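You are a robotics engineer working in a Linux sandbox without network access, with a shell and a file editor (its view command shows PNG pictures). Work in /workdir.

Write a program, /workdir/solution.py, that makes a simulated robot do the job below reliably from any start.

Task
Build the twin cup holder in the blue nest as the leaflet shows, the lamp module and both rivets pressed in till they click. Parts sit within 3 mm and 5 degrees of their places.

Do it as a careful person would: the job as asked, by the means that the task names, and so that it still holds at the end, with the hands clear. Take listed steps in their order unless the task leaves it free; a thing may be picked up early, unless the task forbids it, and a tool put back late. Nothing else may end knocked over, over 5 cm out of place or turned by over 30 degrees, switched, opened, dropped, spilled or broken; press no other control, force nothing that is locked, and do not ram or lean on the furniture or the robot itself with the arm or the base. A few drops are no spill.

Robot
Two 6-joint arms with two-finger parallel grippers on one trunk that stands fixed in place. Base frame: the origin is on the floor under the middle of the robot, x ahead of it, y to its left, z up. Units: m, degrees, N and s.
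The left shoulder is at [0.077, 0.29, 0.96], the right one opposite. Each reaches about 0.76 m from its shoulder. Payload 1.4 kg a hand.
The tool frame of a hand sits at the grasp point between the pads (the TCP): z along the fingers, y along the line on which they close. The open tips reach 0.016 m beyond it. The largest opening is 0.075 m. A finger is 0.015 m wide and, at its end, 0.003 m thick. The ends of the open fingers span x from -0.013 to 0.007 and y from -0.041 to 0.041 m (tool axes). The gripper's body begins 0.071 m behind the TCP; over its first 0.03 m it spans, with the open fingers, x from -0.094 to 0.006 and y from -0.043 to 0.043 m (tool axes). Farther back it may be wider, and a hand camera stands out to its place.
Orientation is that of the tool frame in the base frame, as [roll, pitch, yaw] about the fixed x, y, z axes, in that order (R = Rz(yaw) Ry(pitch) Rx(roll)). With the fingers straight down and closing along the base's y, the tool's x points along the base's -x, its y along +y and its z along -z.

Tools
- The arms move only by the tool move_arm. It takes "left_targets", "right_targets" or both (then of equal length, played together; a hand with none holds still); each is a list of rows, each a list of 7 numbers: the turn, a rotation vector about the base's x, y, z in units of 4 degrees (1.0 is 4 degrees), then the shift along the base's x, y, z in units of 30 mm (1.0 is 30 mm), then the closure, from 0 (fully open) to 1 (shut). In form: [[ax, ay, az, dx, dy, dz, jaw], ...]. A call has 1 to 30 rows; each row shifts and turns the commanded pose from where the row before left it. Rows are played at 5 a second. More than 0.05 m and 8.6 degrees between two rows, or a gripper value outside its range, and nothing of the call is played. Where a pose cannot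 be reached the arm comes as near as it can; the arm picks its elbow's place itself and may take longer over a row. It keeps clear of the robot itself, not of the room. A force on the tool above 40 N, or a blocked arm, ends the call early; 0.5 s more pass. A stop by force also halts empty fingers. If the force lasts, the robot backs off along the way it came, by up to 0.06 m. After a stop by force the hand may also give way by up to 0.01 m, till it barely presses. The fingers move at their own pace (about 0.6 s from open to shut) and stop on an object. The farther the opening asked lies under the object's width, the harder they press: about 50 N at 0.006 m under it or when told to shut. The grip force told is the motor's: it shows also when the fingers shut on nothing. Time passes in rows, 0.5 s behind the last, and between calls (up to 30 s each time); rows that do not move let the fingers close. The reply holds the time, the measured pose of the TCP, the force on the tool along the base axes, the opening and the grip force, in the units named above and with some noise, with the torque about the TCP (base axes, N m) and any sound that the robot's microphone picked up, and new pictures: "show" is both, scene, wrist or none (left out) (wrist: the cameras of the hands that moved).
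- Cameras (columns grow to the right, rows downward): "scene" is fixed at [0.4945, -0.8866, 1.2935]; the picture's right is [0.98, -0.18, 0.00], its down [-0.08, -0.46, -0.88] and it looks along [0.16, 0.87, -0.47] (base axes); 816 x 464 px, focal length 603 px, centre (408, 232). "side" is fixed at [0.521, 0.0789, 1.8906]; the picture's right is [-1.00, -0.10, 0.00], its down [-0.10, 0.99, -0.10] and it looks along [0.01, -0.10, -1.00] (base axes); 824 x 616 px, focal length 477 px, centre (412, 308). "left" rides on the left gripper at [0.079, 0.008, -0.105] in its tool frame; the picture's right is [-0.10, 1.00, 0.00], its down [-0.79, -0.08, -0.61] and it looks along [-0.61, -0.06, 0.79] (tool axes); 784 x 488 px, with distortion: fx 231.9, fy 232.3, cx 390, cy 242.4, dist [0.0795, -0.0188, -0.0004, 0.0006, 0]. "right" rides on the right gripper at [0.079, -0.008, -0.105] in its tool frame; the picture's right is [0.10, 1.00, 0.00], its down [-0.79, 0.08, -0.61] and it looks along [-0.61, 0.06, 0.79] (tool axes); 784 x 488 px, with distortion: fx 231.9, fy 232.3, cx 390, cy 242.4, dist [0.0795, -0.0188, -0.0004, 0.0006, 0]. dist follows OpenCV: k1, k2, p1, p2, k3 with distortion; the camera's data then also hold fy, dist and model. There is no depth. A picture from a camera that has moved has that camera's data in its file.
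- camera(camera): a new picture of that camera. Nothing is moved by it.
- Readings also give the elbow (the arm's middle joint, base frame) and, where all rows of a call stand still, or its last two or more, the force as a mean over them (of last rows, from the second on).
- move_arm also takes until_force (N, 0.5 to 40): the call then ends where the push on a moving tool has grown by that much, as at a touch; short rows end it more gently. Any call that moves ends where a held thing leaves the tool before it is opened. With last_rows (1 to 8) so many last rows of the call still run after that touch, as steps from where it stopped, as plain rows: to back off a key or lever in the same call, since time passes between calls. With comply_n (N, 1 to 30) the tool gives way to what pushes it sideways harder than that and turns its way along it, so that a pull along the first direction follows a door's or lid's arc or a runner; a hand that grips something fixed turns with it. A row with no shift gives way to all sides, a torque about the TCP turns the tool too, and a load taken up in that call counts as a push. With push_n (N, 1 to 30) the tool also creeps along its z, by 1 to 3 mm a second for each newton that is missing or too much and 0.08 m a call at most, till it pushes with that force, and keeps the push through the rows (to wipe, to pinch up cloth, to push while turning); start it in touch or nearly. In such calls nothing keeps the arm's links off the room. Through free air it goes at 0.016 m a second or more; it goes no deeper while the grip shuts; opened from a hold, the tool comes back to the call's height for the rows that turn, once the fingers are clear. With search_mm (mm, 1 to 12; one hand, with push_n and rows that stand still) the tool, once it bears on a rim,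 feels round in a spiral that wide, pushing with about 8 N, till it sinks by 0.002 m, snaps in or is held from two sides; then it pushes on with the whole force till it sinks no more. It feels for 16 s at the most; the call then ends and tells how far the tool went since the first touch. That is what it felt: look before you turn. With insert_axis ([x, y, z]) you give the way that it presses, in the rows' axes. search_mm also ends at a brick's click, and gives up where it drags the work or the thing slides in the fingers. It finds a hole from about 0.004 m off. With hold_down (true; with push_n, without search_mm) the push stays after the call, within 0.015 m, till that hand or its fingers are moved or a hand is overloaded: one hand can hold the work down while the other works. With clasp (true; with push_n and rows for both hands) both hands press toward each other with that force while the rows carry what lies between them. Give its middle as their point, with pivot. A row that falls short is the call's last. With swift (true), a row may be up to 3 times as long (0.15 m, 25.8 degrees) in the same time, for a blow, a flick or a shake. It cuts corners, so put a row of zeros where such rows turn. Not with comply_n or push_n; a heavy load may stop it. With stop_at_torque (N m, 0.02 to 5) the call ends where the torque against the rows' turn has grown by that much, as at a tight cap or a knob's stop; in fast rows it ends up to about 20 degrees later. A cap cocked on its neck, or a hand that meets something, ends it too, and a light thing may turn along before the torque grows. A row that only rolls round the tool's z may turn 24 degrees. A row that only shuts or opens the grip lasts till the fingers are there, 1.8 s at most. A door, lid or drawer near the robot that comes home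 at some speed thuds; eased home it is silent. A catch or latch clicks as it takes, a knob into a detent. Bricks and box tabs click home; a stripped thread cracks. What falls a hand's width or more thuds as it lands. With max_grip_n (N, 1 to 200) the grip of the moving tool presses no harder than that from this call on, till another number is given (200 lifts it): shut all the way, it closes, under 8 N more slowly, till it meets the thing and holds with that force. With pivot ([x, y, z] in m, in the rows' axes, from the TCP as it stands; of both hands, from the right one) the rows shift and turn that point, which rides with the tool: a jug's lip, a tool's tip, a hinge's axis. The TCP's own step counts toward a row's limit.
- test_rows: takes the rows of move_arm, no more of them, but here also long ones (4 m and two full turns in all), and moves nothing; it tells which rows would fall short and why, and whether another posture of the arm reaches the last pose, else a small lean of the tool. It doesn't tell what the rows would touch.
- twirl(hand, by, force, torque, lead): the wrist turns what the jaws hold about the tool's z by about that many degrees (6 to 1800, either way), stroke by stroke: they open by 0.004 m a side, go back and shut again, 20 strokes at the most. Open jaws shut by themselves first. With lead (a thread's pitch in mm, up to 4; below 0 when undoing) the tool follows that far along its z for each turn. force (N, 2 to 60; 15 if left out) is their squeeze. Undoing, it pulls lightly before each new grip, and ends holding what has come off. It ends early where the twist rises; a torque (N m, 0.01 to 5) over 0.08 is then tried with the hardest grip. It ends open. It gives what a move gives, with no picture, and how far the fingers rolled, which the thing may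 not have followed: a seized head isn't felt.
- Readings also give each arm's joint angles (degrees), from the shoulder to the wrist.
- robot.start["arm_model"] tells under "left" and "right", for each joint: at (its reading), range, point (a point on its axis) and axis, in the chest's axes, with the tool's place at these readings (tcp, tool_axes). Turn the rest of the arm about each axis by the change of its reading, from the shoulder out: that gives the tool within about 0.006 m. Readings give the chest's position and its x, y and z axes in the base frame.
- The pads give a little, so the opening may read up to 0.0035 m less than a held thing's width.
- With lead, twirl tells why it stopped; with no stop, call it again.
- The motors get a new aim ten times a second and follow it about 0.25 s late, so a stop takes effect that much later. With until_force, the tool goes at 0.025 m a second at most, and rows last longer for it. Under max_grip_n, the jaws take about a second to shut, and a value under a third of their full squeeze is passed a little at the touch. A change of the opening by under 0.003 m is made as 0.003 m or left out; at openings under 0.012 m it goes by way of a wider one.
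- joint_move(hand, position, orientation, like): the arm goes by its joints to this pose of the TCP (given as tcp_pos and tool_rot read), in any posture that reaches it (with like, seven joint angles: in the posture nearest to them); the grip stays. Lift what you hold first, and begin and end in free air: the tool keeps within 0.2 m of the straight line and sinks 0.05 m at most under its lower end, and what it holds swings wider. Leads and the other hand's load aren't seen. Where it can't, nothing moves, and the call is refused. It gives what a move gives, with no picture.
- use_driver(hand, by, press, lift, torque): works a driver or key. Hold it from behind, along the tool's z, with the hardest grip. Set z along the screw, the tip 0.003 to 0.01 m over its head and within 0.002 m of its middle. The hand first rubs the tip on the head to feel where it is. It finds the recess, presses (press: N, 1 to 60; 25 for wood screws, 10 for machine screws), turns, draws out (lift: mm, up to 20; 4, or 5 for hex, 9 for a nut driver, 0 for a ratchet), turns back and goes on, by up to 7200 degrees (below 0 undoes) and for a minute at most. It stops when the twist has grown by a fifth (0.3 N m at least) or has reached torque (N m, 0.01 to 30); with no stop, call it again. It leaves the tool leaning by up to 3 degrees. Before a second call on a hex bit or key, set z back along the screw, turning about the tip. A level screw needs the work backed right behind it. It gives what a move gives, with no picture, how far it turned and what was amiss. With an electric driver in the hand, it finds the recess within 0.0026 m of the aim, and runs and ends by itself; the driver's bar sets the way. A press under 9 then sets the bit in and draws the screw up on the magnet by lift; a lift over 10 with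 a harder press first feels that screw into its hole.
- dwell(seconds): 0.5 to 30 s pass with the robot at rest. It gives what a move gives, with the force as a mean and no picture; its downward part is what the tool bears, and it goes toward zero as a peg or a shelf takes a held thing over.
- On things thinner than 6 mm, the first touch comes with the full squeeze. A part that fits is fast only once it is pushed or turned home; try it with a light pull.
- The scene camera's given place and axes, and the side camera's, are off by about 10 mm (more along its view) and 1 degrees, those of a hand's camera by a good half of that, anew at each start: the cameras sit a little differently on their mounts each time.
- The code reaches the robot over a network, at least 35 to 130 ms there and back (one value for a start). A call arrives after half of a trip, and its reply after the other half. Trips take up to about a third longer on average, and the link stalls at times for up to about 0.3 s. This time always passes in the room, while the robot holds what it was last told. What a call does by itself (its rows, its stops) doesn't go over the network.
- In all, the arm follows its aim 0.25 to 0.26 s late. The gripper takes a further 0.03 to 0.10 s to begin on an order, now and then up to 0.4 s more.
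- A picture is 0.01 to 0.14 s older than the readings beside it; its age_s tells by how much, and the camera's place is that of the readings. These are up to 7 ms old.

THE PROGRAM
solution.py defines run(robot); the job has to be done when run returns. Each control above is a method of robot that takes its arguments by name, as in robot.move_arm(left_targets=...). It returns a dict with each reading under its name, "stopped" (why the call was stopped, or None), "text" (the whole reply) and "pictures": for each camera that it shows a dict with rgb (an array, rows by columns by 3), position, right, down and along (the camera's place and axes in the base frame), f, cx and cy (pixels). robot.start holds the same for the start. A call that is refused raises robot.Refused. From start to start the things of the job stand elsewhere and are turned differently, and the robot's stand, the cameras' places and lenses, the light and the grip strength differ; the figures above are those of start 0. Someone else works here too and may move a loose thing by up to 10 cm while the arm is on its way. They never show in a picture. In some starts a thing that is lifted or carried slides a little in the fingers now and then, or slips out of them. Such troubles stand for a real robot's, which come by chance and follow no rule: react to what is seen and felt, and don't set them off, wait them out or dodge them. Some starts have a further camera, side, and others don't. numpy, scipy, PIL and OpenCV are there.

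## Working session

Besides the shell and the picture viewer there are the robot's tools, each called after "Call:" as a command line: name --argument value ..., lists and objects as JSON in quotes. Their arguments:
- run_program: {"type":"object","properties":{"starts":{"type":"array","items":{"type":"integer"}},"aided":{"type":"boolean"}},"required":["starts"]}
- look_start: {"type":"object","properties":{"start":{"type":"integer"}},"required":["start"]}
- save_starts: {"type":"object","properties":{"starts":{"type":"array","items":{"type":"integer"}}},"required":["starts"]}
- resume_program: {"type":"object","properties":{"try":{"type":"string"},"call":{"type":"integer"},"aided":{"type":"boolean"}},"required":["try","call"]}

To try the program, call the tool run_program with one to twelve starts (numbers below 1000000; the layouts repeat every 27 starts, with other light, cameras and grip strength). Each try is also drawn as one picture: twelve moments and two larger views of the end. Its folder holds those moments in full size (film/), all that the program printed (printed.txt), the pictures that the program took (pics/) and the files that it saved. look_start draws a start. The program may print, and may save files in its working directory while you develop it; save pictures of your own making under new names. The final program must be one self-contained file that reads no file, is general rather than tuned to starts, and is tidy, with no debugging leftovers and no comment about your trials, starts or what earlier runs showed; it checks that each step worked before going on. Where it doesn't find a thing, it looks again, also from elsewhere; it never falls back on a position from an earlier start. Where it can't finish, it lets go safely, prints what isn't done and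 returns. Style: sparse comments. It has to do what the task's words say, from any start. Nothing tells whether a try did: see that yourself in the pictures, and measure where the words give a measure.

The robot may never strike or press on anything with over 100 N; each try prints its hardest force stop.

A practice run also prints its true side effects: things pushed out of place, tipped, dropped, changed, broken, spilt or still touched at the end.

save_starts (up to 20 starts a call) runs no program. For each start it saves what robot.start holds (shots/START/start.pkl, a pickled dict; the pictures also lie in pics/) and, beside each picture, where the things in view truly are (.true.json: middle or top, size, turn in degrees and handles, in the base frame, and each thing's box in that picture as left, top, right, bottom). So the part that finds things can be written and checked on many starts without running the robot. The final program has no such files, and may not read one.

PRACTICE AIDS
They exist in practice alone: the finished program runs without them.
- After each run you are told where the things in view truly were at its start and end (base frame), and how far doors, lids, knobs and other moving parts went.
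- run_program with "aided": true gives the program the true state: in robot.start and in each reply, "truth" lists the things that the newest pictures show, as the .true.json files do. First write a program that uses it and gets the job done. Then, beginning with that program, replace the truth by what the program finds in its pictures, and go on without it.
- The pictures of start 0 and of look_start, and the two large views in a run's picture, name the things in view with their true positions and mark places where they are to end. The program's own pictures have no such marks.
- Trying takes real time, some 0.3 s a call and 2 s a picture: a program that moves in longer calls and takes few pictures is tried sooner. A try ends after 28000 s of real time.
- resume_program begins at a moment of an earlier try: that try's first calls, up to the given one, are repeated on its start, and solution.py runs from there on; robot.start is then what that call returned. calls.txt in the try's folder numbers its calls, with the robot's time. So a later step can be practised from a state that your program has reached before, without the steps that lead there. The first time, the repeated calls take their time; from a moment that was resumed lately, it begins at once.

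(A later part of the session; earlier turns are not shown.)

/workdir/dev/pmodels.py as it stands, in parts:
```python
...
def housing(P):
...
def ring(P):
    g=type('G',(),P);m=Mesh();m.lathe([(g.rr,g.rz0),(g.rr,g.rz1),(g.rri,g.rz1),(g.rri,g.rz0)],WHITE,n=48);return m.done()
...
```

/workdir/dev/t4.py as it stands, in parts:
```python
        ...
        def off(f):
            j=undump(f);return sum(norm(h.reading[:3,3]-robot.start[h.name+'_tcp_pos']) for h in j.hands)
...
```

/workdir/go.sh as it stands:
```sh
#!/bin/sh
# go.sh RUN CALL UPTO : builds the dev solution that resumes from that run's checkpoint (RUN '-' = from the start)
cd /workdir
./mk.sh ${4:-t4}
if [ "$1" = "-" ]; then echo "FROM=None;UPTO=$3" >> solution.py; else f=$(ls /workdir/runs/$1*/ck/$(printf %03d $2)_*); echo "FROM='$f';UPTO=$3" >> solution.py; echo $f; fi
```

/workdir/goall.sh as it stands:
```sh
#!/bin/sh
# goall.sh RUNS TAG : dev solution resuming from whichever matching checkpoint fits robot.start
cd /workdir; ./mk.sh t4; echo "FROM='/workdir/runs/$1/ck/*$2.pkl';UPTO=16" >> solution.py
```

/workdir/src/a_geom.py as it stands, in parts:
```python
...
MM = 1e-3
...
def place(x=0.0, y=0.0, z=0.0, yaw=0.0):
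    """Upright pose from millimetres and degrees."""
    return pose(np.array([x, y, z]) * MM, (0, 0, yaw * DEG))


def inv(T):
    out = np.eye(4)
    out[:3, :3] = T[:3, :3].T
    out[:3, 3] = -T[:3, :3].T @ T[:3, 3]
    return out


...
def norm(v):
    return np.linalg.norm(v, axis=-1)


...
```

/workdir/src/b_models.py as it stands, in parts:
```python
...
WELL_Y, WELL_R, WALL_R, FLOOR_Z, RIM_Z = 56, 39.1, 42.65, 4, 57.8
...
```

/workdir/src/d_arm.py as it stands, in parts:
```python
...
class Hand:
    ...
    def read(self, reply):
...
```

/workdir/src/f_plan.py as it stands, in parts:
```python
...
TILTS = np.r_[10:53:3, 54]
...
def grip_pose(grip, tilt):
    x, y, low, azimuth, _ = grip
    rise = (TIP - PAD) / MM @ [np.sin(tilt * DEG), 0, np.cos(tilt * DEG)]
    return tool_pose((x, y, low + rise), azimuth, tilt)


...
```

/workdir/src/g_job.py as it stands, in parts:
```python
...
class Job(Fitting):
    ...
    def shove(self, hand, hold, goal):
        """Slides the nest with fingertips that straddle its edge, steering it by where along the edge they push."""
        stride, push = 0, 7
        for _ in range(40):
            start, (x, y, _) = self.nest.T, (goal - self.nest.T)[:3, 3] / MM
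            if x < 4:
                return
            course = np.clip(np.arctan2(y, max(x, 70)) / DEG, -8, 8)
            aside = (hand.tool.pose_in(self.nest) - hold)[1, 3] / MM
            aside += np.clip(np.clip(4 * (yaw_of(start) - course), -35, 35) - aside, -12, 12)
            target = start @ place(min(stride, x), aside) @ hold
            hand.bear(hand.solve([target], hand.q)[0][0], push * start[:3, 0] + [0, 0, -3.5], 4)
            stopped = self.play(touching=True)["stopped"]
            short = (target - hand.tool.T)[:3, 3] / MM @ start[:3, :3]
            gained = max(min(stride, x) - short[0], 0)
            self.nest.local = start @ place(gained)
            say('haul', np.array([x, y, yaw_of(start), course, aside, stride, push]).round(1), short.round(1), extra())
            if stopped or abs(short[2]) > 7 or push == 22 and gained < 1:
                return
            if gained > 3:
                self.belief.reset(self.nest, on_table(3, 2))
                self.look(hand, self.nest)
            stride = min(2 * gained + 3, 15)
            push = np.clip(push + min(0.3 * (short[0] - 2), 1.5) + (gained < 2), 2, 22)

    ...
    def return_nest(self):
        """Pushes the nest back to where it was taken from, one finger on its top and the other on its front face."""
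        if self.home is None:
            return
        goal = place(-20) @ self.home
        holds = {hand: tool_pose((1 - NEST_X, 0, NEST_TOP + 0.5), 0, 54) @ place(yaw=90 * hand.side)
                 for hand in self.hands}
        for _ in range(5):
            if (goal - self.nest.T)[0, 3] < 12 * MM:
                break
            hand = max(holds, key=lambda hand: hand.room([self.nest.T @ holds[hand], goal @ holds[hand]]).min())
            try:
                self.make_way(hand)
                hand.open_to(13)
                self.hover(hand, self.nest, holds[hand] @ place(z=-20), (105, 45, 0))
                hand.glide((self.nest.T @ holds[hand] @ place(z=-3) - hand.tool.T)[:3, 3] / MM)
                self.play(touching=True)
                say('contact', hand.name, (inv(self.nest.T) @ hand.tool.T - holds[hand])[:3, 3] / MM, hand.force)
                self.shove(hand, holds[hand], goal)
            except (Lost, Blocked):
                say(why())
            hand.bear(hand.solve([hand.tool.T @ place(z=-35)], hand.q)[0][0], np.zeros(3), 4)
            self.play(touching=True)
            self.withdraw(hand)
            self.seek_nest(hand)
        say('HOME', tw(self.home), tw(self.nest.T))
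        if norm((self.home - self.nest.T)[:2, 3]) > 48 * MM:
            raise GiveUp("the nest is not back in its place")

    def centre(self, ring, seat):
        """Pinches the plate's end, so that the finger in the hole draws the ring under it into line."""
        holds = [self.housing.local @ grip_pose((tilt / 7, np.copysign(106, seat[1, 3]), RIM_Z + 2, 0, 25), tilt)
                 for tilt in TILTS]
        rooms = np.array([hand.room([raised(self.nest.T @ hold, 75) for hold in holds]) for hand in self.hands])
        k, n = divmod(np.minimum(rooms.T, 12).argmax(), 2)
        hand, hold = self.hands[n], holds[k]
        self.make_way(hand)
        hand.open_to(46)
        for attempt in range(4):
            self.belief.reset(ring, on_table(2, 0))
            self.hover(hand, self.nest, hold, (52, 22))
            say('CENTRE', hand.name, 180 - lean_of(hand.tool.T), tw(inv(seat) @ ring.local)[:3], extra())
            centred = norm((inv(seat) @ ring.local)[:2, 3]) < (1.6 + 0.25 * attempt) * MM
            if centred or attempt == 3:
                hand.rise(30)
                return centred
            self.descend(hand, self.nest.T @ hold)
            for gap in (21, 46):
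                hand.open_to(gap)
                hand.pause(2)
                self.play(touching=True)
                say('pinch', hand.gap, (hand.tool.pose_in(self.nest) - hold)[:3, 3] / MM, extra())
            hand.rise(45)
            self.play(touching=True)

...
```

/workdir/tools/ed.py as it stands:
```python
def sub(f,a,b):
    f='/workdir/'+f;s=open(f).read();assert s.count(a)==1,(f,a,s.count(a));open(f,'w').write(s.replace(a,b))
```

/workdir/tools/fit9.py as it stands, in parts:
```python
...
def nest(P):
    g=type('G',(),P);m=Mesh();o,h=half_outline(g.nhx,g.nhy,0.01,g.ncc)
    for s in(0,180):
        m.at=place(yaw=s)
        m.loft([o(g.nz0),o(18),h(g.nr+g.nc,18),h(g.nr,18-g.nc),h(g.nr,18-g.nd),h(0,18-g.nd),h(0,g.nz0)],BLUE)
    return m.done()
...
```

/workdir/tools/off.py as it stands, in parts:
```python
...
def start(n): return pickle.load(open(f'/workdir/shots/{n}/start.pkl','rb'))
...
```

```bash
cd /workdir && cat > tools/ret.sh <<'E'
#!/bin/sh
f=/workdir/runs/$1/log.txt
n=$(grep -n CHECKPOINT $f | tail -1 | cut -d: -f1)
tail -n +${n:-1} $f | grep -v "\] fit\|TEXT" | sed 's/\[\[\([^,]*\), \([^,]*\),[^]]*\], \[\([^,]*\), \([^,]*\),[^]]*\]\]\[\[.*\]\]\[(/ r \1,\2 \3,\4 (/; s/  */ /g' | cut -c1-160 | awk '!/fetch miss/{print} /fetch miss/{printf "%.0f; ", $5}' | head -${2:-50}
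E
chmod +x tools/ret.sh; tools/ret.sh 038_start12
```

```text
105; 44; 4; 1; [251 630s] contact left [-1.43 -1.02 2.89] [-3.4 1.5 3.8]
[252 631s] haul [203. -13. 1.3 -3.7 11. 0. 7. ] [0.3 6.8 1.2] r 1.0,56.0 1.0,-55.0 ([0.476, 0.099], -89.0)]
[253 632s] haul [203. -13. 1.3 -3.7 16.2 3. 7.5] [2.9 8.9 1.6] r 1.0,56.0 1.0,-55.0 ([0.476, 0.099], -89.0)]
[254 634s] haul [202.9 -13. 1.3 -3.7 19.3 3.2 8.7] [2.6 9.1 1.6] r 1.0,56.0 1.0,-55.0 ([0.477, 0.099], -89.0)]
[255 635s] haul [202.4 -13. 1.3 -3.7 19.9 4.1 9.9] [2.3 7. 1.2] r 1.0,56.0 0.0,-55.0 ([0.479, 0.099], -89.0)]
[256 637s] haul [200.5 -13. 1.3 -3.7 20.1 6.7 11. ] [2.5 4.1 1.1] r 0.0,56.0 0.0,-55.0 ([0.482, 0.099], -90.0)]
[258 640s] haul [194.6 -13.3 0.9 -3.9 19.2 11.3 11.2] [2.7 1.2 1.1] r 0.0,54.0 -1.0,-55.0 ([0.493, 0.1], -90.0)]
[260 643s] haul [184.1 -15.3 0.3 -4.8 20.1 15. 11.4] [5.3 1.6 1.1] r -0.9,53.0 -1.0,-55.0 ([0.505, 0.1], -91.0)]
[262 646s] haul [172. -16.7 -0.4 -5.5 20.4 15. 12.4] [3.5 1.6 1.1] r -0.9,53.0 -0.1,-54.0 ([0.519, 0.1], -92.0)]
[264 648s] haul [158.9 -17.6 -1.6 -6.3 19. 15. 12.8] [3.5 0.8 1. ] r -0.8,53.0 -1.1,-55.1 ([0.533, 0.1], -93.0)]
[266 651s] haul [145.8 -17.3 -2.7 -6.8 16.3 15. 13.3] [3.7 0.7 1.3] r -0.7,53.1 -0.2,-54.1 ([0.546, 0.099], -94.0)]
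[268 654s] haul [132.1 -16.5 -3.4 -7.1 14.6 15. 13.8] [2.1 2.3 1.4] r -0.7,53.1 -1.2,-54.2 ([0.561, 0.098], -94.0)]
[270 656s] haul [116.7 -15.5 -3.9 -7.6 14.5 15. 13.9] [1.6 1.7 1.2] r -0.6,53.1 -1.3,-54.3 ([0.577, 0.097], -95.0)]
[272 659s] haul [101.2 -14.3 -4.5 -8. 13.8 15. 13.7] [1.9 0.7 1.3] r -1.6,53.1 -0.3,-54.3 ([0.593, 0.096], -96.0)]
[274 662s] haul [ 86.2 -13.5 -5.1 -8. 11.5 15. 13.7] [1.9 2.1 1.5] r -0.6,53.2 -1.3,-54.4 ([0.609, 0.095], -96.0)]
[276 664s] haul [ 70.6 -12. -5.6 -8. 9.7 15. 13.7] [2.1 1.5 1. ] r 0.4,53.3 -0.3,-54.3 ([0.624, 0.093], -96.0)]
[278 667s] haul [ 55.7 -10.3 -5.9 -8. 8.5 15. 13.7] [1.4 1. 0.2] r -0.5,53.3 -0.4,-54.5 ([0.64, 0.091], -97.0)]
[280 670s] haul [40.4 -8.8 -6.6 -7.1 2.1 15. 13.5] [-18.3 1.6 -22.8] r 0.5,53.5 0.6,-54.3 ([0.662, 0.088], -97.0)]
[284 679s] nest at [659.21 82.97 740. 0. 0. -7.59]
106; 45; 2; [289 694s] contact left [-1.27 0.02 3.65] [-4.4 2.2 2.1]
[290 695s] haul [ 17.9 -1.4 -7.5 -1.1 -12. 0. 7. ] [ 0.6 -7.2 1.4] r 0.5,53.5 -0.4,-54.5 ([0.662, 0.088], -97.0)]
[291 697s] haul [ 17.9 -1.4 -7.5 -1.1 -16.8 3. 7.6] [ 2.4 -5.5 0.6] r 0.5,53.5 -1.4,-54.6 ([0.663, 0.088], -97.0)]
[292 699s] haul [ 17.3 -1.3 -7.5 -1.1 -23.3 4.1 8.7] [ 3.7 -3.9 0.5] r 0.5,53.5 -1.4,-54.6 ([0.663, 0.088], -97.0)]
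[293 700s] haul [ 16.9 -1.3 -7.5 -1. -26. 3.8 10.2] [ 2.7 -5.7 0.2] r 0.5,53.5 -0.4,-54.5 ([0.663, 0.088], -97.0)]
[294 702s] haul [ 15.8 -1.1 -7.5 -0.9 -26.5 5.2 11.4] [ 3. -4.4 0.1] r -0.5,53.3 -0.2,-55.4 ([0.666, 0.088], -96.0)]
[295 704s] STOPPED stopped in row 4 (left hand): the held thing left the tool; the commanded pose is now the measured one
[295 704s] haul [ 13.7 -0.8 -7.5 -0.7 -27.4 7.4 11.7] [ 3.5 -1.8 0.1] r -0.6,53.2 -0.3,-54.3 ([0.671, 0.088], -96.0)]
[299 713s] nest at [666.8 82.07 740. 0. 0. -6.11]
[299 713s] HOME [697.08 81.61 740. 0. 0. 6.07] [666.8 82.07 740. 0. 0. -6.11]
33; 2; [302 722s] CENTRE left 45.99498739488422 [-0.45 -2.3 0.34] r -0.6,53.2 -0.3,-54.3 ([0.671, 0.088], -96.0)]
[303 724s] at part [-1.4 -0.98 -0.28 -0.03 -0.28 0.01]
[304 726s] pinch 25.499999999999996 [ 0.99 -0.25 0.81] r 0.0,57.2 -1.3,-54.3 ([0.671, 0.088], -96.0)]
[305 727s] pinch 46.4 [ 0.94 -0.66 0.8 ] r 0.0,57.2 -1.3,-54.3 ([0.671, 0.088], -96.0)]
28; 3; 1; [309 738s] CENTRE left 45.87803945862481 [-0.78 2.25 0.31] r 0.0,57.2 -1.3,-54.3 ([0.671, 0.088], -96.0)]
[310 740s] at part [-1.61 -1.03 -0.53 0.15 0.04 -0.01]
[311 741s] pinch 25.499999999999996 [ 0.91 -0.61 1. ] r 0.0,57.2 -1.3,-54.3 ([0.671, 0.088], -96.0)]
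[312 742s] pinch 45.4 [ 0.78 -0.42 0.71] r 0.0,57.2 -1.3,-54.3 ([0.671, 0.088], -96.0)]
25; 3; 1; [316 753s] CENTRE left 45.85789151417191 [-0.7 2.61 0.31] r 0.0,57.2 -1.3,-54.3 ([0.671, 0.088], -96.0)]
[317 755s] at part [-0.92 -0.59 -1.31 0.05 -0.14 -0.15]
[318 756s] pinch 24.9 [-1.15 -0.08 -0.04] r 0.0,57.2 -1.3,-54.3 ([0.671, 0.088], -96.0)]
[319 757s] pinch 45.8 [-1.15 -0.18 -0.04] r 0.0,57.2 -1.3,-54.3 ([0.671, 0.088], -96.0)]
25; 6; 1; [323 767s] CENTRE left 45.86827314130599 [-0.68 2.62 0.31] r 0.0,57.2 -1.3,-54.3 ([0.671, 0.088], -96.0)]
14; 11; 7; 4; 2; [330 788s] CENTRE right 53.76208363839652 [-0.4 1.64 0.32] r 0.0,57.2 -1.3,-54.3 ([0.671, 0.088], -96.0)]
[331 790s] at part [-1.43 -0.06 -0.47 0.01 0.03 0.16]
[332 792s] pinch 25.3 [-0.39 0.44 -0.81] r -1.0,57.2 1.0,-57.2 ([0.671, 0.088], -96.0)]
[333 793s] pinch 46.4 [-0.38 0.25 -1.22] r -1.0,57.2 1.0,-57.2 ([0.671, 0.088], -96.0)]
14; 10; 5; 1; [338 806s] CENTRE right 53.826112828838845 [ 0.19 -0.55 0.32] r -1.0,57.2 1.0,-57.2 ([0.671, 0.088], -96.0)]
[338 806s] GIVEUP GiveUp('a ring may lie off centre')
```

```bash
cd /workdir && cat > /tmp/e.py <<'E'
exec(open('/workdir/tools/ed.py').read())
sub('src/g_job.py','push * start[:3, 0] + [0, 0, -3.5], 4)','push * start[:3, 0] + [0, 0, -6.5], 4)')
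sub('src/g_job.py','''        stride, push = 0, 7
''','''        stride, push = 0, 9
''')
sub('src/g_job.py','push == 22 and gained < 1','push == 24 and gained < 1')
sub('src/g_job.py','(gained < 2), 2, 22)','(gained < 2), 2, 24)')
sub('src/g_job.py','''        holds = [self.housing.local @ grip_pose((tilt / 7, np.copysign(106, seat[1, 3]), RIM_Z + 2, 0, 25), tilt)
                 for tilt in TILTS]
''','''        side = np.sign(seat[1, 3])
        holds = [self.housing.local @ grip_pose((tilt / 9, side * 106, RIM_Z + 2, 0, 25), tilt) for tilt in TILTS]
''')
sub('src/g_job.py','''            centred = norm((inv(seat) @ ring.local)[:2, 3]) < (1.6 + 0.25 * attempt) * MM
''','''            off = (inv(seat) @ ring.local)[:2, 3] / MM
            centred = norm(off) < 3 and side * off[1] > -1.2 - 0.4 * attempt
''')
E
python3 /tmp/e.py && ./goall.sh '037*' 14rivet
```

```text
(no output)
```

Call:
resume_program --try "037_start12" --call 242 --aided true

```text
start 12: the program ran to its end; ended at 809 s after 94 calls; force stops 0; side effects: none; picture: runs/039_start12/film.png
truly, at the start (base frame, m): assembly nest middle [0.692, 0.096, 0.749], turned -82.0 degrees; holder housing middle [0.685, 0.409, 0.798], turned -86.0 degrees; trim plate middle [0.69, -0.215, 0.773], turned -95.0 degrees; well mat middle [0.545, 0.485, 0.774], turned -86.0 degrees; light ring middle [0.553, 0.375, 0.773], turned -86.0 degrees; centring finger middle [0.453, 0.481, 0.774], turned -86.0 degrees; centring finger middle [0.457, 0.427, 0.774], turned -86.0 degrees; centring finger middle [0.461, 0.372, 0.774], turned -86.0 degrees; well mat middle [0.565, -0.116, 0.774], turned -95.0 degrees; light ring middle [0.555, -0.227, 0.773], turned -95.0 degrees;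 centring finger middle [0.473, -0.105, 0.774], turned -95.0 degrees; centring finger middle [0.468, -0.16, 0.774], turned -95.0 degrees; centring finger middle [0.463, -0.215, 0.774], turned -95.0 degrees; push rivet middle [0.56, 0.289, 0.758], turned -86.0 degrees; push rivet middle [0.547, -0.313, 0.758], turned -95.0 degrees; lamp module middle [0.464, -0.28, 0.761], turned -95.0 degrees
truly, at the end (base frame, m): assembly nest middle [0.685, 0.085, 0.749], turned -96.0 degrees; holder housing middle [0.685, 0.085, 0.784], turned -96.0 degrees; trim plate middle [0.685, 0.086, 0.82], turned -96.0 degrees; well mat middle [0.689, 0.141, 0.764], turned -96.0 degrees; light ring middle [0.691, 0.141, 0.81], turned -96.0 degrees; centring finger middle [0.724, 0.116, 0.794], turned -126.0 degrees; centring finger middle [0.652, 0.124, 0.794], turned 114.0 degrees; centring finger middle [0.695, 0.183, 0.794], turned -6.0 degrees; light ring middle [0.678, 0.03, 0.81], turned -6.0 degrees; centring finger middle [0.644, 0.055, 0.794], turned 54.0 degrees; centring finger middle [0.717, 0.047, 0.794], turned -66.0 degrees; centring finger middle [0.674, -0.012, 0.794], turned 174.0 degrees; push rivet middle [0.722, 0.081, 0.821], turned -127.0 degrees; push rivet middle [0.647, 0.089, 0.821], turned -52.0 degrees; holder parts board middle [0.591, 0.402, 0.754], turned -86.0 degrees; holder parts board middle [0.597, -0.207, 0.754], turned -95.0 degrees
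The cup holder is built.
```

```bash
cd /workdir && tools/ret.sh 039_start12
```

```text
105; 44; 2; [250 627s] contact left [-1.96 0.3 2.46] [-3. 2.1 2.2]
[251 628s] haul [203.1 -13. 1.3 -3.7 12.3 0. 9. ] [0.5 9.1 1.8] r 1.0,56.0 1.0,-55.0 ([0.476, 0.099], -89.0)]
[252 630s] haul [203.1 -13. 1.3 -3.7 15.2 3. 9.5] [3.3 9.9 1.8] r 1.0,56.0 1.0,-55.0 ([0.476, 0.099], -89.0)]
[253 631s] haul [203.1 -13. 1.3 -3.7 17.3 3. 10.9] [ 3. 11.6 1.7] r 1.0,56.0 1.0,-55.0 ([0.476, 0.099], -89.0)]
[254 632s] haul [203.1 -13. 1.3 -3.7 17.7 3.1 12.2] [ 2.2 10.9 1.6] r 1.0,56.0 1.0,-55.0 ([0.477, 0.099], -89.0)]
[255 634s] haul [202.1 -13.1 1.3 -3.7 18.8 4.9 13.3] [1.8 8. 1.5] r 1.0,56.0 0.1,-54.0 ([0.48, 0.099], -89.0)]
[257 637s] haul [196.9 -14.2 1.5 -4.1 22. 9. 13.2] [3.5 4.6 1.9] r 0.0,55.0 -1.0,-55.0 ([0.488, 0.1], -90.0)]
[259 640s] haul [189.5 -15.5 0.9 -4.7 22.1 14.1 13.7] [4.4 3.2 1.1] r -0.9,54.0 -0.0,-55.0 ([0.5, 0.1], -91.0)]
[261 643s] haul [177.7 -16.7 -0.2 -5.4 20.7 15. 14.4] [3.7 1.8 0.9] r -0.9,53.0 -1.1,-55.1 ([0.513, 0.1], -92.0)]
[263 646s] haul [164.1 -16.7 -1.4 -5.8 17.7 15. 14.9] [3.2 2. 0.8] r 0.2,53.1 -0.1,-55.1 ([0.528, 0.1], -93.0)]
[265 648s] haul [149.8 -16.2 -2.2 -6.2 16.1 15. 15.3] [2.9 1.3 0.9] r 0.2,53.1 -1.2,-54.1 ([0.543, 0.099], -93.0)]
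[267 651s] haul [135. -15.8 -3. -6.7 14.7 15. 15.5] [2.1 2.2 0.8] r 0.3,53.1 -0.2,-54.1 ([0.559, 0.098], -94.0)]
[269 654s] haul [118.4 -14.8 -3.6 -7.1 14. 15. 15.6] [2.1 2.1 1.1] r 0.4,53.2 -0.3,-54.2 ([0.576, 0.097], -95.0)]
[271 656s] haul [103.2 -13.9 -4.6 -7.7 12.2 15. 15.6] [1.9 1.8 1.1] r -0.6,53.2 -0.3,-54.3 ([0.592, 0.096], -96.0)]
[273 659s] haul [ 87.7 -12.6 -5.4 -8. 10.5 15. 15.6] [2.9 2.5 1.2] r -0.6,53.2 -1.3,-54.4 ([0.607, 0.095], -96.0)]
[275 662s] haul [ 72.6 -10.9 -6. -8. 8. 15. 15.9] [1.6 1.8 0.7] r -1.5,53.2 -0.4,-54.5 ([0.623, 0.093], -97.0)]
[277 664s] haul [56.8 -9.3 -6.1 -7.6 5.9 15. 15.7] [2. 2.5 0.7] r -0.5,53.3 -0.4,-54.5 ([0.639, 0.091], -97.0)]
[279 667s] haul [40.4 -7.6 -6.3 -6.2 -0.2 15. 15.7] [0.1 1.5 1.1] r -0.5,53.3 -0.2,-55.4 ([0.658, 0.089], -97.0)]
[281 670s] haul [23. -5.4 -6.2 -4.4 -7. 15. 15.2] [ 1.4 -0.8 1.5] r -0.7,54.2 -0.3,-54.3 ([0.675, 0.086], -96.0)]
[283 673s] haul [ 7. -3.6 -5.8 -2.9 -11.3 15. 15. ] [-0.1 -2.4 1.2] r -0.6,53.2 -0.3,-54.3 ([0.685, 0.085], -96.0)]
[288 683s] nest at [679.89 79.03 740. 0. 0. -6.18]
[288 683s] HOME [697.08 81.61 740. 0. 0. 6.07] [679.89 79.03 740. 0. 0. -6.18]
32; 3; 3; 2; [293 698s] CENTRE left 48.81817423062495 [ 0.19 -2.36 0.34] r -0.6,53.2 -0.3,-54.3 ([0.685, 0.085], -96.0)]
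[294 700s] at part [-2.77 -0.14 -1.78 0.08 -0.21 -0.14]
[295 701s] topped [ 0.68 -0.05 -0.14 0.08 -0.11 -0.14]
[296 703s] pinch 24.9 [ 0.22 0.44 -0.73] r 0.1,56.3 -0.3,-54.3 ([0.685, 0.085], -96.0)]
[297 704s] pinch 45.8 [ 0.32 0.86 -1.98] r 0.1,56.3 -0.3,-54.3 ([0.685, 0.085], -96.0)]
24; 7; 4; 1; [302 717s] CENTRE left 48.90399205042391 [-0.01 1.26 0.32] r 0.1,56.3 -0.3,-54.3 ([0.685, 0.085], -96.0)]
11; 17; 7; 4; 6; [309 738s] CENTRE right 54.17902602717645 [-0.19 1.59 0.34] r 0.1,56.3 -0.3,-54.3 ([0.685, 0.085], -96.0)]
[310 740s] at part [-9.65 0.24 -4.83 -0.24 -0.74 0.72]
[311 742s] topped [-2.01 0.67 -0.84 -0.09 -0.5 0.52]
[312 743s] pinch 25.3 [0.61 0.57 0.98] r 0.1,56.3 -1.2,-55.4 ([0.685, 0.085], -96.0)]
[313 745s] pinch 46.4 [0.51 0.56 0.79] r 0.1,56.3 -1.2,-55.4 ([0.685, 0.085], -96.0)]
15; 17; 8; 5; 9; [319 760s] BLOCKED
[324 771s] nest at [681.97 80.19 740. 0. 0. -6.32]
33; 2; 1; [328 783s] CENTRE left 48.808184973640664 [-0.18 0.99 0.32] r 0.1,56.3 -1.2,-55.4 ([0.685, 0.085], -96.0)]
11; 6; 12; 8; 4; [335 805s] CENTRE right 53.41756897662188 [-0.52 0.1 0.34] r 0.1,56.3 -1.2,-55.4 ([0.685, 0.085], -96.0)]
```

```bash
cd /workdir && cat > /tmp/e.py <<'E'
exec(open('/workdir/tools/ed.py').read())
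sub('src/g_job.py','goal = place(-20) @ self.home','goal = place(-26) @ self.home')
sub('src/g_job.py','(goal - self.nest.T)[0, 3] < 12 * MM','(goal - self.nest.T)[0, 3] < 10 * MM')
E
python3 /tmp/e.py && ./go.sh - 0 16; cp -r src old/c10
```

```text
(no output)
```

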